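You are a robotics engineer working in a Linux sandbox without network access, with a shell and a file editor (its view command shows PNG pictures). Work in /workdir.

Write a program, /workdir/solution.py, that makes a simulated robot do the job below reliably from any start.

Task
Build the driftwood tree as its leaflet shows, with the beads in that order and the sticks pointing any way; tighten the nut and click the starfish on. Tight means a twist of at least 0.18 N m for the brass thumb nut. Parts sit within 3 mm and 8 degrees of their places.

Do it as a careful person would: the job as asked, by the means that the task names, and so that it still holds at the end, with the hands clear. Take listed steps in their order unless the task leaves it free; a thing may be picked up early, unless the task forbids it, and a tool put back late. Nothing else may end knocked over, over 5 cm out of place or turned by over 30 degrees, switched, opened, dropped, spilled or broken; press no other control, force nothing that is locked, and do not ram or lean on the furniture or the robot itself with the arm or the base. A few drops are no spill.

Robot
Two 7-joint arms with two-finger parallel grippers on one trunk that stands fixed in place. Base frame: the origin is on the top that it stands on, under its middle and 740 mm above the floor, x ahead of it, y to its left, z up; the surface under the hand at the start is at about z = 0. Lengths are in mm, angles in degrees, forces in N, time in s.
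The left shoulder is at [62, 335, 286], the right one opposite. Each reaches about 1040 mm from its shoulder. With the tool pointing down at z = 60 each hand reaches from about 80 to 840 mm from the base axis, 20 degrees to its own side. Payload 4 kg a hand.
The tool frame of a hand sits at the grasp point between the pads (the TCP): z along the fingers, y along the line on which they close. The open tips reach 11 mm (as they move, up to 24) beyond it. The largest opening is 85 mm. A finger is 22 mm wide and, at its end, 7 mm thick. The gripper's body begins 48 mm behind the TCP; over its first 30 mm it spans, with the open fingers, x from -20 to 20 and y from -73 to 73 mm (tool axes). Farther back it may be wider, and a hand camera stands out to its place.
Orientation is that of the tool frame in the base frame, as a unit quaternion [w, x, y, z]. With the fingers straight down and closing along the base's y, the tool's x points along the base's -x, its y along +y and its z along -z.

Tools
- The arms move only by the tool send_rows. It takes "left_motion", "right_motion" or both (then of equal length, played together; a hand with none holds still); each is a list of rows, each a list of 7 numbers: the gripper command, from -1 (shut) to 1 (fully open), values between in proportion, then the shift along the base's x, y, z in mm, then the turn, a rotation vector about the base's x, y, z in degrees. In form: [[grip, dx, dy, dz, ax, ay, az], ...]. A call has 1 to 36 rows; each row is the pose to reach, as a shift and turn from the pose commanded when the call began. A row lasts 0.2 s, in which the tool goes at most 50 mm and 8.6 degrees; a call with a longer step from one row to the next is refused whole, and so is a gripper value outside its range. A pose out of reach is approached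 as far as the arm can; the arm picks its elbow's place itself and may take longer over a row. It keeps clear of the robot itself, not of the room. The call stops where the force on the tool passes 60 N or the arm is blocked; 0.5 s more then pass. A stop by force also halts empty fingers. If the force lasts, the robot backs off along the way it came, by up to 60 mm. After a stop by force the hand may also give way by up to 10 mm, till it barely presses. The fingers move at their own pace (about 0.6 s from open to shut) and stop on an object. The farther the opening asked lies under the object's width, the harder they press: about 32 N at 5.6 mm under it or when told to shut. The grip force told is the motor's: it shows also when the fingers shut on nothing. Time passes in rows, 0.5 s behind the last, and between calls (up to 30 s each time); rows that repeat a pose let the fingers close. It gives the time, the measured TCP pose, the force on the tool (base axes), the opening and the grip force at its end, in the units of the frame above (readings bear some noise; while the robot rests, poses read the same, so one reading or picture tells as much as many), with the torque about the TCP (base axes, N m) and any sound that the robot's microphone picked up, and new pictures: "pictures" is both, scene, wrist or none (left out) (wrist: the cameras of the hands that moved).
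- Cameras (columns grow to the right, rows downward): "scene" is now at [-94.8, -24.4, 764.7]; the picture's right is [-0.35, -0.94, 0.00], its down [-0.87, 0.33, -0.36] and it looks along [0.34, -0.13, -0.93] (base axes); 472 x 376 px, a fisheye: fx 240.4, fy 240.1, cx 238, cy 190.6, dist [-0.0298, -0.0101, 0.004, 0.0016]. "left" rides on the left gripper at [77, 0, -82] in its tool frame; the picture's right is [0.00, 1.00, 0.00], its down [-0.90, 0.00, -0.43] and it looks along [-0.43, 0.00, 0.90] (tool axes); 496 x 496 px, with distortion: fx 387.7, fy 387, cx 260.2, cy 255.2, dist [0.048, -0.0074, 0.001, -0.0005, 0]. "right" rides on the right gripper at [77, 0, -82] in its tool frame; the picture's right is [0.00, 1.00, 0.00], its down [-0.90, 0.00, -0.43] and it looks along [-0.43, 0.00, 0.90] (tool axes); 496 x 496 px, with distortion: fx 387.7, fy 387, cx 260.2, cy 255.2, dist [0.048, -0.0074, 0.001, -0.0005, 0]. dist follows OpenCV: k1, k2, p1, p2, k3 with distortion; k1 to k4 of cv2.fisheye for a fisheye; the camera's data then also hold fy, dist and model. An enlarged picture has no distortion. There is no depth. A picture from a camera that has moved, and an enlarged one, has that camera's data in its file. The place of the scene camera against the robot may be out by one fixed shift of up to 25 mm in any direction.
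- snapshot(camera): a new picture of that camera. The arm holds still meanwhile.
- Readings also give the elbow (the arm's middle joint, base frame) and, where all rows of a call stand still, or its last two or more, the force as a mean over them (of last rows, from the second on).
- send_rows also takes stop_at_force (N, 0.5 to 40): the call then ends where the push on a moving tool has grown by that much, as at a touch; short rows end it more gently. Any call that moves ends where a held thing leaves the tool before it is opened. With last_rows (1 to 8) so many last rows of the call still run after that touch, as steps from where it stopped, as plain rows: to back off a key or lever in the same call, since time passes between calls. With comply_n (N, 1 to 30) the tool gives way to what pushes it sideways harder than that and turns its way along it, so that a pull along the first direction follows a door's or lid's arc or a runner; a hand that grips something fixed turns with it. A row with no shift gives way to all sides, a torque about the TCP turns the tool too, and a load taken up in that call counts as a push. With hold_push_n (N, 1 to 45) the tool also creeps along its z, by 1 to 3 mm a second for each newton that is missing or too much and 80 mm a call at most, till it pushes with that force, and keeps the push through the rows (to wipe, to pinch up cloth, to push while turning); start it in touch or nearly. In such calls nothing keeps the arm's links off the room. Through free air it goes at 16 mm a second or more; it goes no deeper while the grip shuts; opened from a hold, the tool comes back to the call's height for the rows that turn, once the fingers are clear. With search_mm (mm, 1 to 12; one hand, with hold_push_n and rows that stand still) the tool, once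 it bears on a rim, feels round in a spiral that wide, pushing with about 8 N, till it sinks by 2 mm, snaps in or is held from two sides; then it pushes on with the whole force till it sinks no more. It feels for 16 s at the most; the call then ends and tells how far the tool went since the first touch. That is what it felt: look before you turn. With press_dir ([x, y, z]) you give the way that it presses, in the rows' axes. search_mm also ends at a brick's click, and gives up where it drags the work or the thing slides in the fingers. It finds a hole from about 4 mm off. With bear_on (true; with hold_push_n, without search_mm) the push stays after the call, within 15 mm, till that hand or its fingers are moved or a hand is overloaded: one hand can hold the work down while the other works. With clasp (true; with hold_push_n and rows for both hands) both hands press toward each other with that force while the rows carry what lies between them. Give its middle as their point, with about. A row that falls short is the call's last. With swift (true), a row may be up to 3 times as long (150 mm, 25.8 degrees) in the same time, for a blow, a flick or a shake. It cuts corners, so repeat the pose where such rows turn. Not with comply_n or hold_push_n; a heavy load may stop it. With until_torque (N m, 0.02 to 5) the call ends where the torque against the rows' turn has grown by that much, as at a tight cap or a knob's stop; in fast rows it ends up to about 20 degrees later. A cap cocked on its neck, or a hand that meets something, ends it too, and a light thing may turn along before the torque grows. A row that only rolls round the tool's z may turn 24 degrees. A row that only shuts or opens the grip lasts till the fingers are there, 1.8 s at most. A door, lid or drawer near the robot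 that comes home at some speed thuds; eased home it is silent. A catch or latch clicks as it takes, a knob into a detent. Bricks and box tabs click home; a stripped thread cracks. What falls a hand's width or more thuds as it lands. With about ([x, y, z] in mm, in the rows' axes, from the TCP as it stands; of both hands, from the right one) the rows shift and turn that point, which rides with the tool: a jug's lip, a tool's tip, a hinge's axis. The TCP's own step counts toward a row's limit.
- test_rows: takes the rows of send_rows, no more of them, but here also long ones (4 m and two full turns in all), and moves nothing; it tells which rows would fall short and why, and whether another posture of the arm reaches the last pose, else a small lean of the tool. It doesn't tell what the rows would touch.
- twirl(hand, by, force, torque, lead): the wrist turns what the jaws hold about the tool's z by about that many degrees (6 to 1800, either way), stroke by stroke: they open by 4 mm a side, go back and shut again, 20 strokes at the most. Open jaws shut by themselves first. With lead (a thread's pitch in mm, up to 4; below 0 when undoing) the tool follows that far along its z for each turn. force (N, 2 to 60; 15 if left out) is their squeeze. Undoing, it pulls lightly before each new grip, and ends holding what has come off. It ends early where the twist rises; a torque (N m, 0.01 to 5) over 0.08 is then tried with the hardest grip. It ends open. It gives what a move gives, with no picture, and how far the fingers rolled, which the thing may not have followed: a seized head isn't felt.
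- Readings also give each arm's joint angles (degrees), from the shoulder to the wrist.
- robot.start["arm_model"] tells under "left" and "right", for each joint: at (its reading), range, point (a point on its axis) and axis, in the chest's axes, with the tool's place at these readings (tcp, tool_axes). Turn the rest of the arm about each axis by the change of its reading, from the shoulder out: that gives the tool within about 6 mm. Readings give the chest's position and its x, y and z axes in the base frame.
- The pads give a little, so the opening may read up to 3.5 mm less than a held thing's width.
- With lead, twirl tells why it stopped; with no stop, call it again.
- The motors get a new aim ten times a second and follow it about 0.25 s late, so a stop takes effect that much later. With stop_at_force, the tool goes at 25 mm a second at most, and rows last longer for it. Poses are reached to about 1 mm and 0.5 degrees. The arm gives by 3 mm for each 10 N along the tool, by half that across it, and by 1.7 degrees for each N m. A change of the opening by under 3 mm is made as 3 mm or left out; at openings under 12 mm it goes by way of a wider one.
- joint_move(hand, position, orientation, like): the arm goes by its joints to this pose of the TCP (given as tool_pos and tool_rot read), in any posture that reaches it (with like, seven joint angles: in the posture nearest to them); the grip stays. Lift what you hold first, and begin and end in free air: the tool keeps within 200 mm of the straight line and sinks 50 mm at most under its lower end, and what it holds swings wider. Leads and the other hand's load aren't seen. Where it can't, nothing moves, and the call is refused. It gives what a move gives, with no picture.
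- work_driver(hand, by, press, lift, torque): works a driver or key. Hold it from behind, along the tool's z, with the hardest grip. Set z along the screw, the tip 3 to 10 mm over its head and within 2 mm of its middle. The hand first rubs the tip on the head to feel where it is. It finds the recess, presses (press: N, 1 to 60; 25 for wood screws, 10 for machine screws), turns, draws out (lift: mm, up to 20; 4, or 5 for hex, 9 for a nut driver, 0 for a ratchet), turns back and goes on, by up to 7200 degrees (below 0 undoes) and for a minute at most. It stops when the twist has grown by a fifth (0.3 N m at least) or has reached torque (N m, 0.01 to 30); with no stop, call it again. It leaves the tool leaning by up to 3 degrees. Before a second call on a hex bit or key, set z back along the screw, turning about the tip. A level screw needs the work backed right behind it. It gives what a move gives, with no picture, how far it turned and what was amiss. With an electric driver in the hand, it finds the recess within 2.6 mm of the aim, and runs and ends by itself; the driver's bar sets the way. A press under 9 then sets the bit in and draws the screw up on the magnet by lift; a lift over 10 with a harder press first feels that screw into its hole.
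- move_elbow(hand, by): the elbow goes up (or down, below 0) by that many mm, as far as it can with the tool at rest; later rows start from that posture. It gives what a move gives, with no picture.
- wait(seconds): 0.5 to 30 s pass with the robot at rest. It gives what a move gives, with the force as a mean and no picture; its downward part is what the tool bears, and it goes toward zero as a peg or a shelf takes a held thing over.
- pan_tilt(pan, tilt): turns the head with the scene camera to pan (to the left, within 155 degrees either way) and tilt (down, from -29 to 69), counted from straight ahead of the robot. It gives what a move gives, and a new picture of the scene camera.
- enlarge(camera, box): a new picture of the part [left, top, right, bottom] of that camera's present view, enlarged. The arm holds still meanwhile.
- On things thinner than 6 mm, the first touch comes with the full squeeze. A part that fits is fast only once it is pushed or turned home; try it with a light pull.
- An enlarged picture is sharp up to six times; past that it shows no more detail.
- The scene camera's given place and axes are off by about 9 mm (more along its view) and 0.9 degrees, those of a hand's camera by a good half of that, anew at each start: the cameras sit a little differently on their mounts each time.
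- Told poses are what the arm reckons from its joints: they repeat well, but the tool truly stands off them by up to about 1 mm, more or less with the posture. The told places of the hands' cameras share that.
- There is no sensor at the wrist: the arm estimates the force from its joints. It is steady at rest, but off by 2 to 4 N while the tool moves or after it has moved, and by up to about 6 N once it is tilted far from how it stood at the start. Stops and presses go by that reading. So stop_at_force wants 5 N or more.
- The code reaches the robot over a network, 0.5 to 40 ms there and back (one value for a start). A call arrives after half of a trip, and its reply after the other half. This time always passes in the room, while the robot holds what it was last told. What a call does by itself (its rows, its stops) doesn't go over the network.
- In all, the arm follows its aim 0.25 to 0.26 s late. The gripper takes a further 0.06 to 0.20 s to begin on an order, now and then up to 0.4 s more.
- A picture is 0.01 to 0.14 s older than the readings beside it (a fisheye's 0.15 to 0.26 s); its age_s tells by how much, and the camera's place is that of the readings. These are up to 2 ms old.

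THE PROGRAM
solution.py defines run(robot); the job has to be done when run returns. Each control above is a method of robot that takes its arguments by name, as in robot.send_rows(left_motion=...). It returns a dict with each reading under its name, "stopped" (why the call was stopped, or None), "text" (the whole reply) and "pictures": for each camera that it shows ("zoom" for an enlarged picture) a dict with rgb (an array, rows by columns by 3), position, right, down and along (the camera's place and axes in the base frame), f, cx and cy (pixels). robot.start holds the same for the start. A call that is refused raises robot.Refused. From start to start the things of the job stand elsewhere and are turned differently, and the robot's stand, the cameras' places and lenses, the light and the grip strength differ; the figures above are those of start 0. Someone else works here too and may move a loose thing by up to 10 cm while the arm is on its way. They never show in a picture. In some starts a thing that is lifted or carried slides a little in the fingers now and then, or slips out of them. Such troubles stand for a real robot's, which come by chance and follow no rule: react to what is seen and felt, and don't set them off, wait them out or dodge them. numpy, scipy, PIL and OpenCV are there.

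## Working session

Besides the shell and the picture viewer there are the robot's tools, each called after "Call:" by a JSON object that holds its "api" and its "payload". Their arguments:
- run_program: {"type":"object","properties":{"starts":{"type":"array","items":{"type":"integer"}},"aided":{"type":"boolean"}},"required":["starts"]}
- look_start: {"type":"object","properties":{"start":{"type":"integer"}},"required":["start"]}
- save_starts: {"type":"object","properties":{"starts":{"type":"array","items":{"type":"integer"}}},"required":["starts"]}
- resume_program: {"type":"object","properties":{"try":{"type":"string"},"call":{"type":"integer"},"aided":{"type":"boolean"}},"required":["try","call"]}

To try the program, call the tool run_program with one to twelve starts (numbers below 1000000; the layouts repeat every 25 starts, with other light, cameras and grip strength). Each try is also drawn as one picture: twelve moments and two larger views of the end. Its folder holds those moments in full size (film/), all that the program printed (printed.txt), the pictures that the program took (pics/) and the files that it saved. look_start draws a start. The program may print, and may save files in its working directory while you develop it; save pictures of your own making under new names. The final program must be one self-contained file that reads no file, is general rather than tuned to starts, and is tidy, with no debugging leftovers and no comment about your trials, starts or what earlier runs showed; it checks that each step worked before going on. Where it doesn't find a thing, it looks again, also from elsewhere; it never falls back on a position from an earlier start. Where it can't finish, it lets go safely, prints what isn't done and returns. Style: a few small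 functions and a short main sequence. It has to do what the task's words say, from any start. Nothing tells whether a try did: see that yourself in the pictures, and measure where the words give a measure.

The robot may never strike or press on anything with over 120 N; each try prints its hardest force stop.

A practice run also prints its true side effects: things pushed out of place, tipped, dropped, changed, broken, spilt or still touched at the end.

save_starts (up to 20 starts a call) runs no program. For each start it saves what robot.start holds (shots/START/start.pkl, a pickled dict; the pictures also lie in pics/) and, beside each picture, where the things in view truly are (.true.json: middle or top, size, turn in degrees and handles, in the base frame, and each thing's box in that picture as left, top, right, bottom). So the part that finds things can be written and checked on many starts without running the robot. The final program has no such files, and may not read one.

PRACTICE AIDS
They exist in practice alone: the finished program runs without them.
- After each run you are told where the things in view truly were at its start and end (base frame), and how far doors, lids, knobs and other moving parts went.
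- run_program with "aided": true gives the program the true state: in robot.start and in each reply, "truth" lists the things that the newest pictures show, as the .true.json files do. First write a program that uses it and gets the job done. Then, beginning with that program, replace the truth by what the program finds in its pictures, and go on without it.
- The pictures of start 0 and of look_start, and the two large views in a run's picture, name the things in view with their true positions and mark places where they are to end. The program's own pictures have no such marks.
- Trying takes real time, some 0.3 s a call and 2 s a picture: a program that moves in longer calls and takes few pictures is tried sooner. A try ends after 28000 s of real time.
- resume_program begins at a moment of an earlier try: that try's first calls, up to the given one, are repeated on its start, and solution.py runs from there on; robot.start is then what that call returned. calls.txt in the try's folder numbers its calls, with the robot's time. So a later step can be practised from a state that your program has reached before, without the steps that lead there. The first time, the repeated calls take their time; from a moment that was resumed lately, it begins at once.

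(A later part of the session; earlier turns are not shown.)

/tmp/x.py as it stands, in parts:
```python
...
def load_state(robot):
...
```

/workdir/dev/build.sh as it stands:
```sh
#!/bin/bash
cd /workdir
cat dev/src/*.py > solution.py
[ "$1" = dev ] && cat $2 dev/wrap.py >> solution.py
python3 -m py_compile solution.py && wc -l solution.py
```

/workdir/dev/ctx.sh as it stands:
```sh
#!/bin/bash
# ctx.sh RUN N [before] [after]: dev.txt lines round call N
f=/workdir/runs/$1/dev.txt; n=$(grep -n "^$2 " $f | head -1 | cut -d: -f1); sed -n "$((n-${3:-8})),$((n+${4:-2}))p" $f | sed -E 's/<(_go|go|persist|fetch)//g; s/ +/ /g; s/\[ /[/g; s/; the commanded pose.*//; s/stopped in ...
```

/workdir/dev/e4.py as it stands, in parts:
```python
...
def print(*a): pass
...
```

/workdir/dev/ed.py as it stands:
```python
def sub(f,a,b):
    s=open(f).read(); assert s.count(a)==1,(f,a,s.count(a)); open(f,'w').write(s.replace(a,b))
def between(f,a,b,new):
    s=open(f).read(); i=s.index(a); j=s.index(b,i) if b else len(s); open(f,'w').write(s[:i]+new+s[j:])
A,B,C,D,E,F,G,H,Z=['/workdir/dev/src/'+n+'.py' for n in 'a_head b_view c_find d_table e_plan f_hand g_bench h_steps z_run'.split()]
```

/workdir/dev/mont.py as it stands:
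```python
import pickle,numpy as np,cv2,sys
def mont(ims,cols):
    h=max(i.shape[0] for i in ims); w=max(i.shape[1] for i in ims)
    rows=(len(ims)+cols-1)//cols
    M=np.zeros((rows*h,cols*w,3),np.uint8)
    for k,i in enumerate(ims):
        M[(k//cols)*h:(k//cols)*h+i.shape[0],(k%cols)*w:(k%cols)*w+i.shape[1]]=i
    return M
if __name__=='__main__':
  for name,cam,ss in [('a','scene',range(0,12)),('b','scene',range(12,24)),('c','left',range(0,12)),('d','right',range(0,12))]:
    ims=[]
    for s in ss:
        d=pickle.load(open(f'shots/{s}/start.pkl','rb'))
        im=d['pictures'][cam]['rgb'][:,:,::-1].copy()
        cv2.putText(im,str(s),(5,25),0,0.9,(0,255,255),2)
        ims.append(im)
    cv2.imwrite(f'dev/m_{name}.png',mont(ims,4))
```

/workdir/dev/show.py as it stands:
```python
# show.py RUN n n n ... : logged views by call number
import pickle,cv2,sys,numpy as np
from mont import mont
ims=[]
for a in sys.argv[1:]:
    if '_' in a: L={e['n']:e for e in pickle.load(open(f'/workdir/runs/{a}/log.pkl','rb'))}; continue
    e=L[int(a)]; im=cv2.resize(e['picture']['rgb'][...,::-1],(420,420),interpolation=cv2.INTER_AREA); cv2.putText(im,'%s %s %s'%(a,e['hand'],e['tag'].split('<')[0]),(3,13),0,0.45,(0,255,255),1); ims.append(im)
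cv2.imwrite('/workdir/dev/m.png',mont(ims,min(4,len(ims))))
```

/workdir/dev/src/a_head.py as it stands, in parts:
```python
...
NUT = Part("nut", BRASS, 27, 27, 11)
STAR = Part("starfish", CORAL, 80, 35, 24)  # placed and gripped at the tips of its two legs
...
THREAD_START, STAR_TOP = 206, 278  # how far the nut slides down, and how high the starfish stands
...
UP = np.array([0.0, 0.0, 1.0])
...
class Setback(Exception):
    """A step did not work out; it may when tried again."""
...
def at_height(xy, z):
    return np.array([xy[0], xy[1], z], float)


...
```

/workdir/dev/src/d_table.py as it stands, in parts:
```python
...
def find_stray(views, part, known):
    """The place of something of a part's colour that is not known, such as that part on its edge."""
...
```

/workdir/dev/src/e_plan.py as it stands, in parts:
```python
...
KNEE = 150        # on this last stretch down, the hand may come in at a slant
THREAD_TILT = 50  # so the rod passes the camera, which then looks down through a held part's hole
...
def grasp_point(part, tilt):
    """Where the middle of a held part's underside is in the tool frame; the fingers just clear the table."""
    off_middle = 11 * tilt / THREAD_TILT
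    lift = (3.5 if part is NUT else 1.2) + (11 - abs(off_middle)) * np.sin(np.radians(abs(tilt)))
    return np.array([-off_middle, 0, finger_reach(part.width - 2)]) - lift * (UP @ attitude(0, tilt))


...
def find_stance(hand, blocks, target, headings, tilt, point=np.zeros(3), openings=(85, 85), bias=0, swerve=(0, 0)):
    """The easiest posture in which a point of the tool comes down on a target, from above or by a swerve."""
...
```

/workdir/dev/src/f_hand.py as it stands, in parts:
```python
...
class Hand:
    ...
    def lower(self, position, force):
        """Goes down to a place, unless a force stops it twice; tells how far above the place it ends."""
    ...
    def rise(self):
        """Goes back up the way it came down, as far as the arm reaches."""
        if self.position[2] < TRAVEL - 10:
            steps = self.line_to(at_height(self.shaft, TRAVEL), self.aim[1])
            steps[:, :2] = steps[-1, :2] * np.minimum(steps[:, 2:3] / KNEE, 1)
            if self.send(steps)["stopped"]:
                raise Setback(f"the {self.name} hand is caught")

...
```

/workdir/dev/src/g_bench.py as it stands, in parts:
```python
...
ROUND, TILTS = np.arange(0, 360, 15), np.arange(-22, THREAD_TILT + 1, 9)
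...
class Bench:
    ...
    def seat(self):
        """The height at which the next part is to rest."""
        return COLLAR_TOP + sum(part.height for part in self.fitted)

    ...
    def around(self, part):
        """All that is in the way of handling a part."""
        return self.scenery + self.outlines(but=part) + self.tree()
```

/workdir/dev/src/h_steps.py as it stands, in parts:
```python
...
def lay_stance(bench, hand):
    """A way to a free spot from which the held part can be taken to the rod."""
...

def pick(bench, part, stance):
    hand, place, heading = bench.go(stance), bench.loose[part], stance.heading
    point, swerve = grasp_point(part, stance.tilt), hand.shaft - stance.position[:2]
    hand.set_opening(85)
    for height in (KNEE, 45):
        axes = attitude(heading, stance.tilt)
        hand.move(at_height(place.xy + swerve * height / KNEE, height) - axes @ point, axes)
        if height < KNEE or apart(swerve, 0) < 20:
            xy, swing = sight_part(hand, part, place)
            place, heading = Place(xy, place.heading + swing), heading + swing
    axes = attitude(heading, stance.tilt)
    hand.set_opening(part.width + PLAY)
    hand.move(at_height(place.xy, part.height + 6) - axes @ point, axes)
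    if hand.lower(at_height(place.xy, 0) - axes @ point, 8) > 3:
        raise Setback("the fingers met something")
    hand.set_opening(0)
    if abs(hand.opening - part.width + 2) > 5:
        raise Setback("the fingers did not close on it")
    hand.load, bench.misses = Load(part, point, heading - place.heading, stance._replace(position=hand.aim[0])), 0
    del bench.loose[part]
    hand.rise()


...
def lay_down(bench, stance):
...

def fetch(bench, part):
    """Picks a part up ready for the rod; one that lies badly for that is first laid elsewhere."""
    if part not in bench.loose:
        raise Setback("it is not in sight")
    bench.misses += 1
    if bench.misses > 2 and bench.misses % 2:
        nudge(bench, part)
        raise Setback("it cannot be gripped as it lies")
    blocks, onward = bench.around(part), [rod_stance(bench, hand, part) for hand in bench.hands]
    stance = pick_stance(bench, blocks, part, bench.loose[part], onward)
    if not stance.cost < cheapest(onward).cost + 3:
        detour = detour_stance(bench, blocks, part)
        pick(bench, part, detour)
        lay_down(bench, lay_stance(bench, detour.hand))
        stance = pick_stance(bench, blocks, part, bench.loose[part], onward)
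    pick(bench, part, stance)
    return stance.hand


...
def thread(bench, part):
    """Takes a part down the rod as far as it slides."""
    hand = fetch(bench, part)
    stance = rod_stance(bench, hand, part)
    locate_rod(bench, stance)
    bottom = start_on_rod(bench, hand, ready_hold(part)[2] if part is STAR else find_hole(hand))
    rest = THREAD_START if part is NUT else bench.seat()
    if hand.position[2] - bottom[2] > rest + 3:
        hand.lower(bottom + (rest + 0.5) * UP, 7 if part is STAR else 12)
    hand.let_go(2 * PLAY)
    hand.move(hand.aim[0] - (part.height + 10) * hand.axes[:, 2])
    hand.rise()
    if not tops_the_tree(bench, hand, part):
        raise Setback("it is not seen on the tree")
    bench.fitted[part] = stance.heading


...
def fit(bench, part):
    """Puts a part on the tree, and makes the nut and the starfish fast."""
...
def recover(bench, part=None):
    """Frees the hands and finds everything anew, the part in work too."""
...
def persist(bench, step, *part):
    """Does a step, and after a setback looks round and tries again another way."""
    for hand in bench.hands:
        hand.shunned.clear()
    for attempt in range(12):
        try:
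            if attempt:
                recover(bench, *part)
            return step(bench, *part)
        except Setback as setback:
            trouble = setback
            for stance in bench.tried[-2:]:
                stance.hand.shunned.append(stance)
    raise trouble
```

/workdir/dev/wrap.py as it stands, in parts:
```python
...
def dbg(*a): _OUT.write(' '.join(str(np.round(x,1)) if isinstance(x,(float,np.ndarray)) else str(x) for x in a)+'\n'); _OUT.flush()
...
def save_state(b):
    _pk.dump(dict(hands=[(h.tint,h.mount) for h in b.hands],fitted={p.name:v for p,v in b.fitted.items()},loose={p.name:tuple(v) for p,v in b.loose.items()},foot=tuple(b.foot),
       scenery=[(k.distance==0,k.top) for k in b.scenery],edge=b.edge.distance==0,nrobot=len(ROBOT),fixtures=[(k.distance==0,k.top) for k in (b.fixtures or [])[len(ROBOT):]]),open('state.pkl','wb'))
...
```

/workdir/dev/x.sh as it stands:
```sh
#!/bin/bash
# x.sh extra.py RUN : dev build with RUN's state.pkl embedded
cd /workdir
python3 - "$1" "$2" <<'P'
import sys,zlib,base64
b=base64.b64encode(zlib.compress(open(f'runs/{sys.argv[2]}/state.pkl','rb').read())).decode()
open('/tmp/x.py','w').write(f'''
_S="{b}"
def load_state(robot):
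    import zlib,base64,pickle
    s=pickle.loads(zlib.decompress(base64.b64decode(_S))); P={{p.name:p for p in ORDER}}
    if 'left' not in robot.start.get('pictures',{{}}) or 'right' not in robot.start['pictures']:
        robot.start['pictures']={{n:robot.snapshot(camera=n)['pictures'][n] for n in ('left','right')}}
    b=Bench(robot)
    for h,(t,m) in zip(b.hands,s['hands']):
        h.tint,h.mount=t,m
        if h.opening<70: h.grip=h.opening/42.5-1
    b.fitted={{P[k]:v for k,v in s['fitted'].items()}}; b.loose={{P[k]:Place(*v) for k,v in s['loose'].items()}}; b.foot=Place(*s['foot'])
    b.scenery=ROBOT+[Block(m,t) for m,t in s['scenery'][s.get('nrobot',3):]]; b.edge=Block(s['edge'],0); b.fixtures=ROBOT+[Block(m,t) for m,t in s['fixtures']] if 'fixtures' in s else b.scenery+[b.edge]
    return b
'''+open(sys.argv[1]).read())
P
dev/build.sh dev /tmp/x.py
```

```bash
cd /workdir; W=330 dev/ctx.sh 038_start334 161 14 3; grep -E "twirl" runs/038_start334/dev.txt | sed -E 's/<persist//; s/F \[.*\] q \[[^]]*\]//' | cut -c1-260 | head -20
```

```text
148 l move<start_on_rod<thread<fit [332. 2.8 259.4] w 26.4 F [-1. 1.7 0.8] q [50 18 -1 93 0 68 100] 
149 l lower<start_on_rod<thread<fit [332.7 2.6 246.7] w 26.4 F [-0.1 1.3 1.9] q [49 19 -1 94 0 66 100] 
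150 l lower<thread<fit [332.9 2.6 233.2] w 26.4 F [-0.4 1.1 0.9] q [49 20 -1 96 0 64 100] 
151 l set_opening<let_go<thread<fit [332.8 2.6 233.2] w 56.3 F [-0.8 1.1 1.3] q [49 20 -1 96 0 64 100] 
152 l move<thread<fit [332.2 2.8 255.6] w 56.3 F [-1.4 1. 0.9] q [49 19 -1 94 0 68 100] 
153 l rise<thread<fit [334.2 1.8 360.4] w 56.3 F [-1.3 0.6 0.3] q [50 16 0 78 0 86 100] 
 top share nut 100.0
 stance left cost 0.1 head 210.0 tilt 0 [333.4 2.5 229.5] [51 16 0 78 0 86 99]
155 l hop<swing<come_over [333.8 2.9 360.5] w 56.3 F [-1. 0.2 0.2] q [50 16 0 78 0 86 100] 
156 l set_opening<come_over<tighten<fit [332.7 2.5 360.6] w 41.3 F [-0.9 0.3 0.6] q [50 16 0 78 0 86 100] 
157 l move<tighten<fit [377.1 27.6 288.5] w 41.3 F [-1.5 1.3 2.1] q [44 19 1 87 0 74 107] 
 nut off [-1.2 -0.8]
159 l move<tighten<fit [332. 1.5 259.5] w 41.3 F [-0.6 1.6 1.7] q [49 19 -1 93 1 69 99] 
160 l lower<tighten<fit [332.1 1.5 229. ] w 41.3 F [-1.1 0.2 0. ] q [50 20 0 96 0 63 100] 
161 l twirl<tighten<fit [332.9 1.3 235.1] w 5.6 F [-4.6 1.9 1.4] q [25 24 -36 95 15 66 26] fingers rolled: 660.0 | strokes: 5 | stopped: the grip shut on nothing
 SETBACK the fingers did not close on the nut
162 l set_opening<let_go<free_hands<recover [331.3 1.4 234.7] w 22.1 F [-0.2 0.9 0.6] q [25 24 -36 95 15 66 26] 
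163 l rise<free_hands<recover [335.3 2.8 360.9] w 22.1 F [-1.2 1.7 0.2] q [25 19 -37 77 11 87 30] 
161 l twirl<tighten<fit t 1097.8 [332.9   1.3 235.1] w 5.6  fingers rolled: 660.0 | strokes: 5 | stopped: the grip shut on nothing
244 r twirl<tighten<fit t 1321.3 [332.2   2.6 230.8] w 39.2  fingers rolled: 720.0 | strokes: 5
246 r twirl<tighten<fit t 1377.5 [332.8   2.5 233.9] w 5.6  fingers rolled: 470.0 | strokes: 4 | stopped: the grip shut on nothing
331 l twirl<tighten<fit t 1591.8 [331.1   3.2 231. ] w 39.2  fingers rolled: 720.0 | strokes: 5
333 l twirl<tighten<fit t 1651.6 [332.    3.2 231.5] w 39.2  fingers rolled: 720.0 | strokes: 5
335 l twirl<tighten<fit t 1710.8 [331.3   3.1 230.6] w 39.2  fingers rolled: 720.0 | strokes: 5
337 l twirl<tighten<fit t 1770.0 [331.2   2.9 231. ] w 39.2  fingers rolled: 720.0 | strokes: 5
339 l twirl<tighten<fit t 1829.0 [331.4   2.8 235.3] w 5.6  fingers rolled: 550.0 | strokes: 4 | stopped: the grip shut on nothing
422 r twirl<tighten<fit t 2043.6 [332.    2.4 234.3] w 5.6  fingers rolled: 590.0 | strokes: 4 | stopped: the grip shut on nothing
508 r twirl<tighten<fit t 2282.2 [331.    2.1 231.3] w 39.2  fingers rolled: 720.0 | strokes: 5
510 r twirl<tighten<fit t 2344.8 [330.4   2.2 230. ] w 39.2  fingers rolled: 720.0 | strokes: 5
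512 r twirl<tighten<fit t 2407.6 [331.5   2.7 231.1] w 39.2  fingers rolled: 720.0 | strokes: 5
514 r twirl<tighten<fit t 2454.7 [333.3   3.2 234.6] w 5.6  fingers rolled: 360.0 | strokes: 3 | stopped: the grip shut on nothing
598 r twirl<tighten<fit t 2663.7 [332.3   3.  233.9] w 5.6  fingers rolled: 490.0 | strokes: 3 | stopped: the grip shut on nothing
683 l twirl<tighten<fit t 2882.8 [331.5   2.8 230.2] w 39.2  fingers rolled: 720.0 | strokes: 5
685 l twirl<tighten<fit t 2942.2 [331.1   3.4 231.3] w 39.2  fingers rolled: 720.0 | strokes: 5
687 l twirl<tighten<fit t 3002.2 [332.    1.7 234.6] w 5.6  fingers rolled: 600.0 | strokes: 4 | stopped: the grip shut on nothing
770 r twirl<tighten<fit t 3196.9 [335.5   3.1 234. ] w 5.1  fingers rolled: 320.0 | strokes: 3 | stopped: the grip shut on nothing
855 l twirl<tighten<fit t 3425.6 [331.4   3.8 230.4] w 39.2  fingers rolled: 720.0 | strokes: 5
857 l twirl<tighten<fit t 3485.1 [331.3   2.7 231.6] w 39.2  fingers rolled: 720.0 | strokes: 5
```

```bash
cd /workdir; grep -E "heard" runs/038_start334/dev.txt | cut -c1-60,150-300 | head; for r in 037_start350 037_start359 037_start363 037_start366; do grep -E "twirl" runs/$r/dev.txt | sed -E 's/<tighten<fit<persist//; s/F \[.*\] q \[[^]]*\]//' | cut -c1-160; done; cd dev; python3 - <<'E'
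import pickle
for r in ('038_start334','037_start359'):
    L=pickle.load(open(f'/workdir/runs/{r}/log.pkl','rb'))
    print([(e['n'],e['tag'].split('<')[0]) for e in L if not e['tag'].startswith('tour')][-12 if '359' in r else 0:][:16])
E
```

```text
414 r twirl t 734.6 [306.1 -56.6 228. ] w 39.1  fingers rolled: 720.0 | strokes: 5
416 r twirl t 793.6 [305.9 -56.4 228.3] w 39.1  fingers rolled: 720.0 | strokes: 5
418 r twirl t 852.9 [305.8 -57.  227.1] w 39.1  fingers rolled: 720.0 | strokes: 5
420 r twirl t 874.7 [304.9 -58.2 229.3] w 39.1  fingers rolled: 2.0 | strokes: 2 | stopped: the twist at the wrist rose to the torque asked for
421 r twirl t 885.9 [304.8 -58.  229.2] w 39.1  fingers rolled: 2.0 | strokes: 2 | stopped: the twist at the wrist rose to the torque asked for
589 l twirl t 1067.7 [332.6   2.6 228.4] w 40.3  fingers rolled: 720.0 | strokes: 5
591 l twirl t 1127.4 [332.3   2.2 227.9] w 39.1  fingers rolled: 720.0 | strokes: 6
593 l twirl t 1186.9 [332.    2.3 228.2] w 39.1  fingers rolled: 720.0 | strokes: 6
595 l twirl t 1199.9 [331.9   2.7 229.5] w 39.1  fingers rolled: 1.0 | strokes: 2 | stopped: the twist at the wrist rose to the torque asked for
596 l twirl t 1211.5 [331.8   2.9 229.3] w 39.1  fingers rolled: 2.0 | strokes: 2 | stopped: the twist at the wrist rose to the torque asked for
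449 l twirl t 776.5 [308.9  27.9 228. ] w 40.8  fingers rolled: 720.0 | strokes: 5
451 l twirl t 836.5 [308.4  27.4 227.6] w 40.8  fingers rolled: 720.0 | strokes: 6
453 l twirl t 895.6 [308.4  27.4 228.1] w 40.5  fingers rolled: 720.0 | strokes: 6
455 l twirl t 908.2 [310.1  27.9 229.3] w 39.3  fingers rolled: 11.0 | strokes: 2 | stopped: the twist at the wrist rose to the torque asked for
456 l twirl t 919.7 [310.4  27.8 229.3] w 39.3  fingers rolled: 2.0 | strokes: 2 | stopped: the twist at the wrist rose to the torque asked for
525 r twirl t 934.6 [ 195.  -281.1  228. ] w 40.3  fingers rolled: 720.0 | strokes: 6
527 r twirl t 994.0 [ 195.1 -281.   226.9] w 39.1  fingers rolled: 720.0 | strokes: 6
529 r twirl t 1054.1 [ 194.4 -280.8  227.4] w 39.6  fingers rolled: 720.0 | strokes: 6
531 r twirl t 1067.0 [ 195.  -281.2  230. ] w 39.1  fingers rolled: 2.0 | strokes: 2 | stopped: the twist at the wrist rose to the torque asked for
532 r twirl t 1078.6 [ 195.2 -281.3  229.9] w 39.1  fingers rolled: 1.0 | strokes: 2 | stopped: the twist at the wrist rose to the torque asked for
[(116, 'sight_part'), (118, 'sight_part'), (133, 'sight_part'), (135, 'sight_part'), (145, 'sight_rod'), (146, 'find_hole'), (154, 'tops_the_tree'), (158, 'tighten'), (237, 'tops_the_tree'), (241, 'tighten'), (324, 'tops_the_tree'), (328, 'tighten'), (415, 'tops_the_tree'), (419, 'tighten'), (500, 'tops_the_tree'), (505, 'tighten')]
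[(563, 'sight_part'), (565, 'sight_part'), (573, 'sight_rod'), (574, 'find_hole'), (582, 'tops_the_tree'), (586, 'tighten'), (601, 'sight_part'), (603, 'sight_part'), (621, 'sight_part'), (623, 'sight_part'), (637, 'sight_rod'), (646, 'tops_the_tree')]
```

```bash
cd /workdir/dev; python3 show.py 038_start334 135 146 158 241 037_start359 565 574 586 582
```

```text
(no output)
```

View /workdir/dev/m.png

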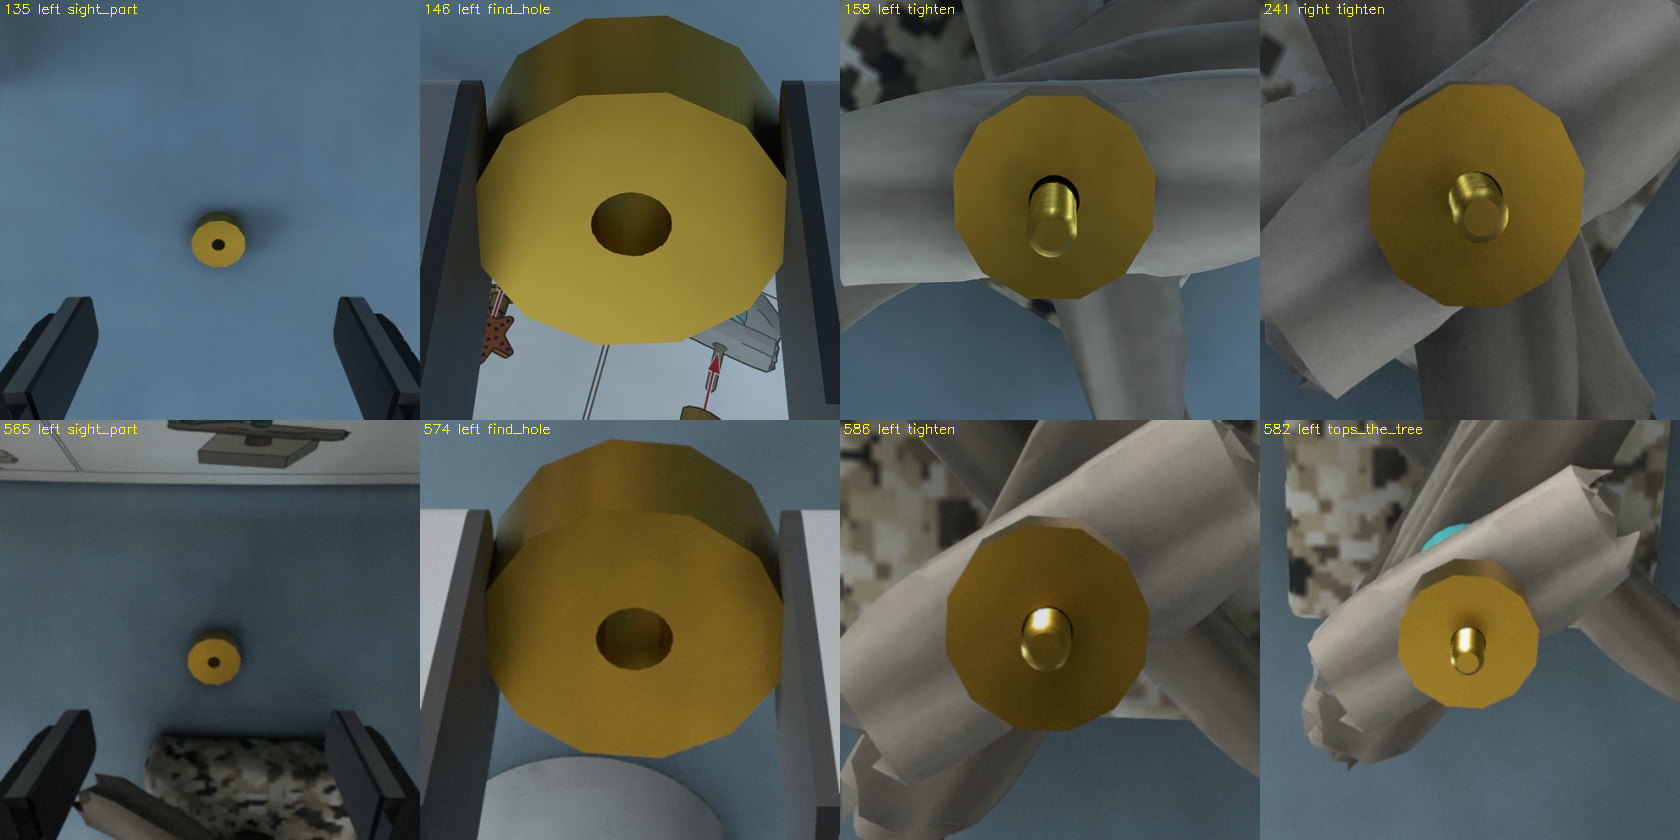

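```bash
cd /workdir; cat dev/slips.py; python3 dev/slips.py 29 | tail -60 | cut -c1-150
```

```text
import glob,re,sys,collections,pickle,os
tot=collections.Counter(); sl=collections.Counter()
for f in sorted(glob.glob('/workdir/runs/0[2-9]*/dev.txt')):
    run=f.split('/')[-2]
    if int(run[:3])<int(sys.argv[1]) or not os.path.exists(f.replace('dev.txt','log.pkl')): continue
    L={e['n']:e for e in pickle.load(open(f.replace('dev.txt','log.pkl'),'rb'))}
    names="longest green long blue longish white shortish brown short teal shortest nut star".split(); k=0; out=[]; n=0
    for l in open(f):
        m=re.match(r'\s+top share (.*) ([\d.]+)$',l)
        if m and float(m[2])>25: k=min(k+1,12)
        m=re.match(r'(\d+) ([lr]) (\S+) t ([\d.]+) \[(.*?)\] w ([\d.]+)',l)
        if not m: continue
        t=float(m[4]); w=float(m[6])
        if m[3].startswith('set_opening<pick') and 10<w<35.5: t0=t; w0=w; n+=1; cls='star' if k==12 else 'nut' if k==11 else 'bead' if k%2 else 'stick'; tot[cls]+=1
        if 'left the tool' in l: sl[cls]+=1; out.append('%s#%d(w%.0f/%.0f dt%.1f z%.0f %s)'%(names[k],n,w0,wl,t-t0,float(m[5].split()[2]),m[3].split('<')[0]))
        wl=w
    print(run,n,*out)
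print(tot,sl)
029_start201 16
029_start203 16
029_start207 22 longest#11(w26/26 dt1.1 z109 move) longest#15(w26/26 dt3.4 z360 move) longest#17(w26/26 dt1.8 z207 move) longest#19(w33/33 dt1.1 z130 
029_start212 23 longest#1(w26/26 dt6.7 z358 hop) longest#19(w33/33 dt1.6 z185 move) longest#22(w33/33 dt1.4 z150 move)
030_start0 0
031_start226 19 shortish#7(w26/26 dt2.4 z297 move) shortish#8(w26/23 dt12.5 z332 hop) short#12(w27/27 dt2.0 z221 move)
031_start229 17
031_start230 16
031_start235 14
031_start239 15
031_start242 19
032_start256 16
032_start260 14
032_start262 0
032_start266 17 long#3(w26/26 dt12.5 z360 hop)
032_start267 16
032_start273 16
033_start300 18 star#16(w33/33 dt9.4 z361 hop)
033_start302 17
033_start307 18 longest#1(w26/26 dt1.6 z193 move) star#16(w33/33 dt8.4 z136 move)
033_start308 7
033_start309 16 star#15(w33/33 dt8.0 z226 move)
033_start311 20 long#5(w26/26 dt2.8 z354 move) star#19(w33/33 dt1.3 z136 move) star#20(w32/85 dt35.1 z462 hop)
033_start312 18
033_start313 18 short#11(w26/26 dt6.8 z445 hop) nut#16(w27/27 dt1.3 z130 move)
033_start315 16
033_start318 14 longest#1(w26/26 dt1.2 z144 move)
033_start319 2
033_start320 16
034_start308 0
035_start309 3 longest#2(w33/33 dt14.3 z360 hop)
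036_start308 16
036_start311 18 nut#16(w27/27 dt1.3 z138 rise)
036_start319 16 longest#1(w26/26 dt1.2 z122 rise) longish#6(w26/26 dt10.2 z50 move)
036_start321 18 long#4(w26/26 dt1.2 z129 rise) nut#16(w27/27 dt1.2 z146 rise)
036_start322 18
036_start324 16
036_start329 17 shortest#14(w27/27 dt1.2 z130 rise)
036_start333 8
036_start334 15 shortest#12(w26/26 dt12.2 z50 move) nut#15(w27/27 dt6.6 z384 hop)
036_start336 19 star#17(w33/33 dt2.9 z353 rise)
036_start339 15
036_start344 14
037_start350 16
037_start351 17 longish#5(w26/26 dt1.2 z123 rise) shortest#13(w26/26 dt6.8 z366 hop)
037_start353 17
037_start358 16
037_start359 21 longish#6(w26/26 dt1.2 z130 rise) shortest#15(w26/26 dt3.0 z360 rise) shortest#17(w26/26 dt4.3 z365 hop)
037_start360 14
037_start362 17
037_start363 19 longish#6(w26/26 dt2.7 z360 rise) star#16(w33/33 dt2.8 z346 rise) star#17(w34/34 dt11.8 z388 hop)
037_start364 17
037_start366 19 longish#7(w26/26 dt5.1 z354 hop) shortest#16(w26/26 dt4.7 z368 hop)
037_start369 15
037_start372 0
038_start334 2
Counter({'stick': 469, 'bead': 225, 'star': 77, 'nut': 48}) Counter({'stick': 30, 'star': 8, 'nut': 4})
```

```bash
cd /workdir; ls runs/036_start334 runs/038_start334; grep -n "" runs/038_start334/calls.txt | sed -n '538,572p' | cut -c1-110; W=130 dev/ctx.sh 038_start334 130 22 1
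```

```text
runs/036_start334:
calls.txt
dev.txt
film
film.png
log.pkl
pics
printed.txt
solution.py
state.pkl

runs/038_start334:
calls.txt
dev.txt
film
film.png
log.pkl
pics
printed.txt
solution.py
state.pkl
538:538 950.5 s joint_move
539:539 950.5 s snapshot
540:540 952.6 s joint_move
541:541 952.6 s snapshot
542:542 955.3 s joint_move
543:543 955.4 s snapshot
544:544 959.8 s joint_move
545:545 959.8 s snapshot
546:546 966.9 s joint_move
547:547 971.2 s joint_move
548:548 971.9 s send_rows
549:549 973.9 s send_rows
550:550 973.9 s snapshot
551:551 975.3 s send_rows
552:552 975.3 s snapshot
553:553 976.5 s send_rows
554:554 977.2 s send_rows
555:555 978.4 s send_rows
556:556 979.4 s send_rows
557:557 982.3 s send_rows
558:558 990.0 s joint_move
559:559 992.7 s send_rows
560:560 994.3 s send_rows
561:561 995.4 s send_rows
562:562 996.4 s send_rows
563:563 999.2 s send_rows
564:564 1005.0 s joint_move
565:565 1006.2 s send_rows
566:566 1008.1 s send_rows
567:567 1008.2 s snapshot
568:568 1009.5 s send_rows
569:569 1009.6 s snapshot
570:570 1010.7 s send_rows
571:571 1011.7 s send_rows
572:572 1012.9 s send_rows
108 r hop<swing<tour [429.8 -319.8 450. ] w 85.1 F [1.8 0. 0.8] q [40 -13 36 94 0 72 17] 
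 stance right cost 1.2 head -20.0 tilt 25 [380. -560. 450.] [-43 -6 0 92 -10 72 24]
110 r hop<swing<tour [379.5 -560.6 449.8] w 85.1 F [0.8 -0.9 0.6] q [-40 -6 3 91 -10 72 24] 
 stance left cost 1.1 head 240.0 tilt 50 [416.5 94.7 27.1] [-27 33 -53 85 -24 82 103]
112 r hop<swing<park [329.5 -560.1 460. ] w 85.1 F [1. -1.8 -1.2] q [-51 -10 1 93 -13 76 33] 
113 l hop<swing<pick [416.2 94.3 359.5] w 85.1 F [0. -1.1 -1.4] q [-27 35 -52 84 -23 83 103] 
114 l set_opening<pick<thread<fit [416.2 94.5 359.5] w 85.1 F [0. -1. -1.4] q [-27 35 -52 84 -23 83 103] 
115 l move<pick<thread<fit [416. 94.5 176.8] w 85.1 F [-2.1 -1.4 -0.2] q [-25 50 -47 98 -16 60 115] 
117 l move<pick<thread<fit [416.6 96.1 71.5] w 85.1 F [-1.5 -1.2 -0.5] q [-22 61 -42 100 -13 50 122] 
119 l set_opening<pick<thread<fit [416.8 96.3 71.8] w 41.3 F [-0.9 -1.2 -0.6] q [-22 61 -42 100 -13 50 122] 
120 l move<pick<thread<fit [417.7 96.2 44.1] w 41.3 F [-1.8 -1.8 -0.3] q [-22 64 -41 99 -12 47 123] 
121 l lower<pick<thread<fit [416.7 96.7 26.8] w 41.3 F [-2.7 -1.3 -0.6] q [-21 66 -40 99 -12 46 124] 
122 l set_opening<pick<thread<fit [416.8 96.7 26.8] w 26.9 F [-2.3 -1.2 -0.4] q [-21 66 -40 99 -12 46 124] 
123 l rise<pick<thread<fit [415.9 94.9 360.9] w 26.4 F [-1.4 -1.5 -1.9] q [-27 35 -52 83 -23 83 103] 
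 stance left cost 0.8 head 630.0 tilt 50 [440. 301. 27.1] [-53 22 -35 94 -34 87 116]
124 l hop<swing<come_down [440.1 301.6 359.4] w 26.4 F [0.1 -2. -3.6] q [-53 24 -34 92 -33 87 116] 
125 l move<come_down<lay_down<thread [439.9 300.7 48. ] w 26.4 F [-1.3 -0.9 -1.4] q [-48 57 -28 108 -28 47 141] 
126 l lower<lay_down<thread<fit [439.5 300.4 32.9] w 26.4 F [-1.2 -0.5 -2.6] q [-48 59 -28 108 -28 45 141] R1 TOUCH
127 l lower<lay_down<thread<fit [440.1 300.6 32.1] w 26.4 F [-0.6 -1.1 -3.3] q [-48 59 -28 108 -28 46 141] R1 TOUCH
128 l set_opening<let_go<lay_down<thread [440.1 300.7 32.2] w 41.9 F [-0.6 -1.2 -2.9] q [-48 59 -28 108 -28 46 141] 
129 l rise<lay_down<thread<fit [439.3 301.3 360.1] w 41.9 F [-0.2 -2. -1.8] q [-53 24 -35 92 -33 87 116] 
 stance left cost 0.5 head 630.0 tilt 0 [440. 289.5 27.1] [60 21 76 86 -21 88 106]
130 l hop<swing<pick [439.9 289.7 360.2] w 41.9 F [-2.5 0.5 0.5] q [59 16 72 88 -16 87 103] 
131 l set_opening<pick<thread<fit [439.9 289.7 360.2] w 85.1 F [-2.5 0.5 0.4] q [59 16 72 88 -16 87 103] 
```

```bash
cd /workdir; cat > dev/edit1.py <<'E'
from ed import *
sub(E,'''    lift = (3.5 if part is NUT else 1.2) + (11''','''    lift = 1.2 + (11''')
sub(H,'''def pick(bench, part, stance):
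''','''def pick(bench, part, stance, look_heights=(KNEE, 45)):
''')
sub(H,'''    for height in (KNEE, 45):
''','''    for height in look_heights:
''')
sub(H,'''def fetch(bench, part):''','''def turn_over(bench, part):
    """Turns a disc over in two quarter turns, with a new grip while it stands on its edge."""
    blocks, spot = bench.around(part), at_height(bench.loose[part].xy, 0)
    pairs = ([find_stance(hand, blocks, spot, [heading], tilt, grasp_point(part, tilt))
              for tilt in (THREAD_TILT, THREAD_TILT - 90)] for hand, heading in product(bench.hands, ROUND))
    forward, backward = min(pairs, key=lambda pair: pair[0].cost + pair[1].cost)
    for look_heights in ((KNEE, 45), ()):
        pick(bench, part, forward, look_heights)
        lay_down(bench, backward)


def fetch(bench, part):''')
sub(H,'''    rest = THREAD_START if part is NUT else bench.seat()
    if hand.position[2] - bottom[2] > rest + 3:
        hand.lower(bottom + (rest + 0.5) * UP, 7 if part is STAR else 12)
''','''    gap = hand.lower(bottom + (bench.seat() + 0.5) * UP, 7 if part in (NUT, STAR) else 12)
    dbg("   gap", gap)
    if part is NUT and gap < 2.5:
        hand.rise()
        lay_down(bench, lay_stance(bench, hand))
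        turn_over(bench, part)
        raise Setback("its thread does not catch that way up")
''')
E
python3 dev/edit1.py; cat > dev/e_nut.py <<'E'
def run(robot):
    b=load_state(robot); b.loose.pop(NUT,None); b.fitted.pop(NUT,None)
    for h in b.hands: h.rise()
    recover(b,NUT)
    try: thread(b,NUT)
    except Setback as e: print('first',e)
    else: return
    try: recover(b,NUT); fit(b,NUT)
    except Setback as e: print('Stopped',e)
    persist(b,withdraw); save_state(b)
E
dev/x.sh dev/e_nut.py 036_start334
```

```text
1284 solution.py
```

Call:
{"api": "resume_program", "payload": {"try": "038_start334", "call": 563}}

```text
start 334: the program ran to its end; ended at 1338 s after 158 calls; force stops 0; side effects: none; picture: runs/039_start334/film.png
truly, at the start (base frame, mm): stone foot middle [333.0, 3.0, 114.0], turned -92.0 degrees; longest driftwood stick middle [444.0, 217.0, 8.0], turned 77.0 degrees; green sea glass bead middle [440.0, -126.0, 6.0], turned 174.0 degrees; long driftwood stick middle [193.0, -225.0, 8.0], turned 85.0 degrees; blue sea glass bead middle [406.0, -343.0, 6.0], turned -167.0 degrees; longish driftwood stick middle [220.0, 290.0, 8.0], turned 47.0 degrees; white sea glass bead middle [401.0, -232.0, 6.0], turned 108.0 degrees; shortish driftwood stick middle [522.0, -280.0, 8.0], turned -139.0 degrees; brown sea glass bead middle [333.0, -135.0, 6.0], turned 79.0 degrees; short driftwood stick middle [184.0, -31.0, 8.0], turned 72.0 degrees; shortest driftwood stick middle [275.0, 126.0, 8.0], turned 169.0 degrees; brass thumb nut middle [452.0, 25.0, 6.0], turned 10.0 degrees; starfish topper middle [315.0, -222.0, 8.0], turned -39.0 degrees; driftwood tree leaflet middle [631.0, 10.0, 133.0], turned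 -90.0 degrees
truly, at the end (base frame, mm): stone foot middle [333.0, 3.0, 114.0], turned -92.0 degrees; longest driftwood stick middle [334.0, 2.0, 52.0], turned 51.0 degrees; long driftwood stick middle [333.0, 2.0, 80.0], turned 155.0 degrees; longish driftwood stick middle [333.0, 3.0, 108.0], turned 58.0 degrees; shortish driftwood stick middle [333.0, 3.0, 135.0], turned -21.0 degrees; short driftwood stick middle [334.0, 2.0, 163.0], turned -37.0 degrees; shortest driftwood stick middle [334.0, 1.0, 191.0], turned -48.0 degrees; brass thumb nut middle [408.0, -35.0, 13.0], turned 24.0 degrees; starfish topper middle [316.0, -223.0, 8.0], turned -39.0 degrees; palm trunk middle [260.0, 545.0, 37.0], turned -90.0 degrees; palm trunk middle [260.0, 485.0, 37.0], turned -90.0 degrees; palm crown middle [350.0, 519.0, 15.0], turned -90.0 degrees
78 it is not in sight
first it is not in sight
154 it is not in sight
Stopped it is not in sight
```

```bash
cd /workdir; grep -v -E "tour|stance (left|right) cost [0-9.]+ head -?20.0 tilt 25" runs/039_start334/dev.txt | head -10 | cut -c1-170; cd dev; python3 - <<'E'
import pickle
L=pickle.load(open('/workdir/runs/039_start334/log.pkl','rb'))
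print([(e['n'],e['tag'].split('<')[0]) for e in L][:10])
E
grep -n "" ../runs/039_start334/calls.txt | sed -n '560,568p'; python3 show.py 038_start334 116 118 133 135
```

```text
1 l set_opening<let_go<free_hands<recover t 1000.7 [440.3 301.9 349.7] w 58.4 F [ 0.1 -2.  -2. ] q [-53  25 -35  93 -33  86 117] 
2 l rise<free_hands<recover t 1001.4 [440.5 302.2 359.5] w 58.4 F [-0.1 -2.  -2.5] q [-53  24 -35  92 -33  87 116] 
3 r set_opening<let_go<free_hands<recover t 1002.2 [ 330.  -559.8  460.1] w 85.1 F [ 1.2 -1.5 -1.1] q [-50 -10   1  93 -13  76  32] 
5 r hop<swing<park<go<_go t 1004.1 [ 330.  -559.8  460.1] w 85.1 F [ 1.3 -1.5 -1.1] q [-50 -10   1  93 -13  76  32] 
17 l hop<swing<park<go<_go t 1027.7 [330.3 560.1 459.7] w 85.1 F [-0.8 -0.1  2.1] q [-48 -10   3  93 -13  76  32] 
29 r hop<swing<park<go<_go t 1053.8 [ 330.1 -559.9  460.3] w 85.1 F [ 2.  -1.5 -0.1] q [-49 -10   2  93 -13  76  32] 
41 l hop<swing<park<go<_go t 1077.2 [329.8 560.  459.9] w 85.1 F [-1.5 -0.5 -0.5] q [-52 -10   0  93 -13  76  32] 
53 r hop<swing<park<go<_go t 1108.4 [ 329.3 -559.6  460.3] w 85.1 F [ 2.  -1.5 -1.8] q [-52 -10   0  93 -13  76  33] 
65 l hop<swing<park<go<_go t 1130.9 [329.7 559.9 459.8] w 85.1 F [-0.9 -0.2  0.2] q [-52 -10   0  93 -13  76  32] 
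   stance right cost 0.2 head 105.0 tilt 0 [334.8   1.1 278. ] [51 16  0 77  0 86 54]
[(7, 'tour'), (9, 'tour'), (11, 'tour'), (13, 'tour'), (15, 'tour'), (19, 'tour'), (21, 'tour'), (23, 'tour'), (25, 'tour'), (27, 'tour')]
560:560 994.3 s send_rows
561:561 995.0 s send_rows
562:562 996.6 s send_rows
563:563 999.4 s send_rows
564:564 999.4 s snapshot
565:565 999.5 s snapshot
566:566 1000.7 s send_rows
567:567 1001.4 s send_rows
568:568 1002.2 s send_rows
```

View /workdir/dev/m.png

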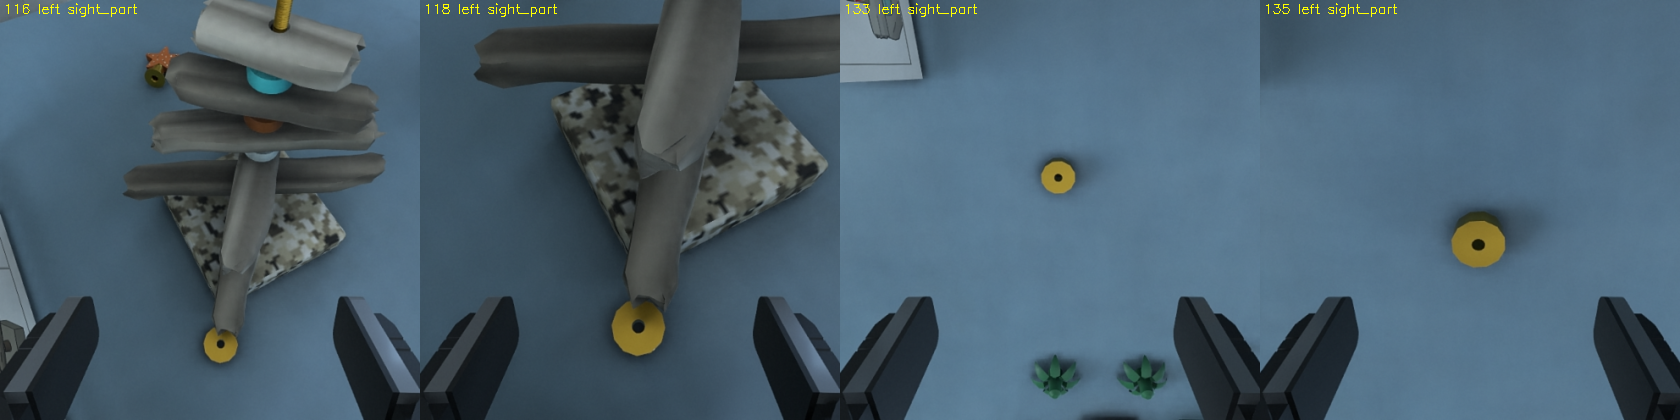

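```bash
cd /workdir; grep -n -B1 -A2 "top share shortest" runs/037_start350/dev.txt | cut -c1-140; cat > dev/e_nut.py <<'E'
def run(robot):
    b=load_state(robot); b.fitted.pop(NUT,None); b.fitted.pop(STAR,None)
    for h in b.hands: h.rise()
    recover(b,NUT)
    turn_over(b,NUT)
    try: persist(b,fit,NUT)
    except Setback as e: print('Stopped',e)
    persist(b,withdraw); save_state(b)
E
sed -i 's/for attempt in range(12)/for attempt in range(12)/' dev/src/h_steps.py; dev/x.sh dev/e_nut.py 037_start350; sed -i 's/for attempt in range(12)/for attempt in range(3)/' solution.py
```

```text
378-382 l rise<thread<fit<persist t 649.6 [312.6 -46.2 360.9] w 57.3 F [ 0.7  1.1 -1.5] q [ 22  17  -3  97 -50  78 112] 
379:   top share shortest stick 91.7
380-   stance right cost 0.5 head 75.0 tilt 0 [466.7 -65.3  27.1] [34 24  0 66  0 90 41]
381-384 l hop<swing<park<go<_go t 654.5 [330.1 560.6 459.6] w 57.3 F [-2.2 -1.4  2.1] q [-49 -10   3  93 -13  76  32] 
1282 solution.py
```

Call:
{"api": "resume_program", "payload": {"try": "037_start350", "call": 383}}

```text
start 350: the program ran to its end; ended at 1166 s after 187 calls; force stops 0; side effects: none; picture: runs/040_start350/film.png
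truly, at the start (base frame, mm): stone foot middle [306.0, -57.0, 114.0], turned -87.0 degrees; longest driftwood stick middle [452.0, 123.0, 8.0], turned -81.0 degrees; green sea glass bead middle [451.0, -472.0, 6.0], turned -167.0 degrees; long driftwood stick middle [175.0, -268.0, 8.0], turned 85.0 degrees; longish driftwood stick middle [190.0, 49.0, 8.0], turned -97.0 degrees; white sea glass bead middle [436.0, -225.0, 6.0], turned 9.0 degrees; shortish driftwood stick middle [352.0, -302.0, 8.0], turned 152.0 degrees; short driftwood stick middle [350.0, 241.0, 8.0], turned -74.0 degrees; shortest driftwood stick middle [152.0, 192.0, 8.0], turned 46.0 degrees; brass thumb nut middle [465.0, -66.0, 6.0], turned 88.0 degrees; starfish topper middle [521.0, -385.0, 8.0], turned -97.0 degrees; driftwood tree leaflet middle [637.0, -60.0, 133.0], turned -89.0 degrees; palm crown middle [445.0, 419.0, 15.0], turned -90.0 degrees; palm trunk middle [260.0, 385.0, 37.0], turned -90.0 degrees; palm crown middle [350.0, 419.0, 15.0], turned -90.0 degrees
truly, at the end (base frame, mm): stone foot middle [306.0, -57.0, 114.0], turned -87.0 degrees; longest driftwood stick middle [305.0, -56.0, 52.0], turned -119.0 degrees; long driftwood stick middle [306.0, -56.0, 80.0], turned 60.0 degrees; longish driftwood stick middle [305.0, -57.0, 108.0], turned -121.0 degrees; shortish driftwood stick middle [305.0, -56.0, 136.0], turned 60.0 degrees; short driftwood stick middle [307.0, -58.0, 164.0], turned -60.0 degrees; shortest driftwood stick middle [306.0, -55.0, 192.0], turned 59.0 degrees; brass thumb nut middle [306.0, -57.0, 205.0], turned -81.0 degrees; starfish topper middle [521.0, -385.0, 8.0], turned -97.0 degrees; keeper cottage middle [270.0, 535.0, 19.0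], turned -90.0 degrees
119 its thread does not catch that way up
```

```bash
cd /workdir
grep -E "turn_over|gap|twirl|lower<thread|SETBACK" runs/040_start350/dev.txt | grep -v -E "hop<|rise<" | sed -E 's/<(fit|persist)//g; s/ q \[[^]]*\]//; s/ t [0-9.]+//; s/; the commanded.*//; s/stopped in row.*asked/TOUCH/; s/ +/ /g' | cut -c1-150
```

```text
28 r set_opening<pick<turn_over [470. -75.5 359.9] w 84.9 F [-0.8 -0.8 0. ] 
29 r move<pick<turn_over [469.2 -75.3 174.1] w 84.9 F [0.1 2.2 3. ] 
31 r move<pick<turn_over [467.8 -77. 69.5] w 84.9 F [0.1 0.5 2.2] 
33 r set_opening<pick<turn_over [468.1 -76.9 69.5] w 41.2 F [0.1 0.5 2.1] 
34 r move<pick<turn_over [468.5 -77.4 41.9] w 41.2 F [-0.6 0.1 1.6] 
35 r lower<pick<turn_over [468. -77.6 24.8] w 41.2 F [-0.1 0.6 0. ] 
36 r set_opening<pick<turn_over [467.9 -77.6 24.9] w 26.0 F [-0.4 0.5 0.4] 
41 r move<come_down<lay_down<turn_over [463.9 -57.1 48.1] w 26.0 F [0.8 0.9 2.9] 
42 r lower<lay_down<turn_over [464.4 -57.3 26.2] w 26.0 F [-2.2 -1.3 2.3] 
43 r set_opening<let_go<lay_down<turn_over [464.5 -57.2 26.2] w 42.3 F [-2.2 -1.2 2.7] 
46 r set_opening<pick<turn_over [469.7 -76. 360. ] w 85.1 F [0.1 0.1 0.7] 
47 r set_opening<pick<turn_over [469.7 -76. 360. ] w 40.7 F [0.1 0.1 0.6] 
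48 r move<pick<turn_over [473.9 -92. 41. ] w 40.7 F [0.3 0.8 1. ] 
49 r lower<pick<turn_over [474.1 -91.5 24.8] w 40.7 F [0.4 1.7 1.4] 
50 r set_opening<pick<turn_over [474.1 -91.5 24.7] w 26.0 F [0.4 1.7 1.1] 
55 r move<come_down<lay_down<turn_over [465.1 -56.8 48.3] w 26.0 F [0.5 0.5 0.8] 
56 r lower<lay_down<turn_over [464.7 -57. 26.3] w 26.0 F [1.1 0.1 2.3] 
57 r set_opening<let_go<lay_down<turn_over [464.7 -57. 26.4] w 42.3 F [1.1 0.2 2.8] 
78 r lower<thread [306.2 -56.9 225.3] w 26.9 F [-1. 1.9 3.3] 
 gap -0.0
87 l set_opening<pick<turn_over<thread [205.4 120.2 359.6] w 85.1 F [ 1.3 -0.2 -1.2] 
88 l move<pick<turn_over<thread [205.9 119.7 174.8] w 85.1 F [ 1.4 0.5 -0.4] 
90 l move<pick<turn_over<thread [204.9 120.9 68.9] w 85.1 F [ 1.4 0. -0.2] 
92 l set_opening<pick<turn_over<thread [205. 121.1 69.3] w 41.6 F [ 1.8 0.2 -0.2] 
93 l move<pick<turn_over<thread [204.5 121.5 41.3] w 41.6 F [ 1.9 -0.2 0.9] 
94 l lower<pick<turn_over<thread [205.1 121.8 24.5] w 41.6 F [1.8 0.1 0.6] 
95 l set_opening<pick<turn_over<thread [204.9 121.3 24.4] w 26.9 F [1.2 0.3 0.7] 
101 l move<come_down<lay_down<turn_over<thread [195.7 102.8 47.8] w 26.9 F [ 0.7 -0.8 0.7] 
102 l lower<lay_down<turn_over<thread [195.7 102.5 26.2] w 26.9 F [ 0.9 -0.1 1.2] 
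103 l set_opening<let_go<lay_down<turn_over<thread [196. 103. 26.3] w 42.8 F [ 0.8 -0.3 1.7] 
106 l set_opening<pick<turn_over<thread [205. 119.2 360. ] w 85.1 F [0.6 1.6 0.1] 
107 l set_opening<pick<turn_over<thread [205.5 119.3 359.8] w 41.6 F [0.2 1.8 0.7] 
108 l move<pick<turn_over<thread [213.7 134.1 41.3] w 41.6 F [1. 0.2 0.6] 
109 l lower<pick<turn_over<thread [213.7 133.9 24.9] w 41.6 F [ 0.5 -0.3 0.5] 
110 l set_opening<pick<turn_over<thread [213.7 134. 24.8] w 26.5 F [ 0.5 -0.2 0.5] 
116 l move<come_down<lay_down<turn_over<thread [196.1 103.6 48.3] w 26.0 F [1.8 0.1 1.6] 
117 l lower<lay_down<turn_over<thread [195.8 103.3 25.9] w 26.0 F [0.4 0.4 3. ] 
118 l set_opening<let_go<lay_down<turn_over<thread [195.9 103.2 25.9] w 42.3 F [0.3 0.1 3.4] 
 SETBACK its thread does not catch that way up
163 r lower<thread [306.1 -57.4 230.4] w 26.0 F [-1.2 -0.2 2.8] TOUCH
164 r lower<thread [306.1 -57.4 230.4] w 26.0 F [-1.2 -0.3 2.9] TOUCH
 gap 5.1
175 r twirl<tighten [305.8 -56.6 227. ] w 39.1 F [0.1 0. 0.1] fingers rolled: 720.0 | strokes: 5
177 r twirl<tighten [305.9 -56.6 226.9] w 39.1 F [-0.7 -2.5 2.1] fingers rolled: 720.0 | strokes: 6
179 r twirl<tighten [306.3 -56.2 227.3] w 39.1 F [0.2 1.4 0.6] fingers rolled: 720.0 | strokes: 6
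181 r twirl<tighten [306.3 -58.1 229.3] w 39.1 F [0.4 1.1 1.8] fingers rolled: 2.0 | strokes: 2 | stopped: the twist at the wrist rose to the torque a
182 r twirl<tighten [306.1 -58.1 229.1] w 39.1 F [-3. -1.2 2.7] fingers rolled: 2.0 | strokes: 2 | stopped: the twist at the wrist rose to the torque 
```

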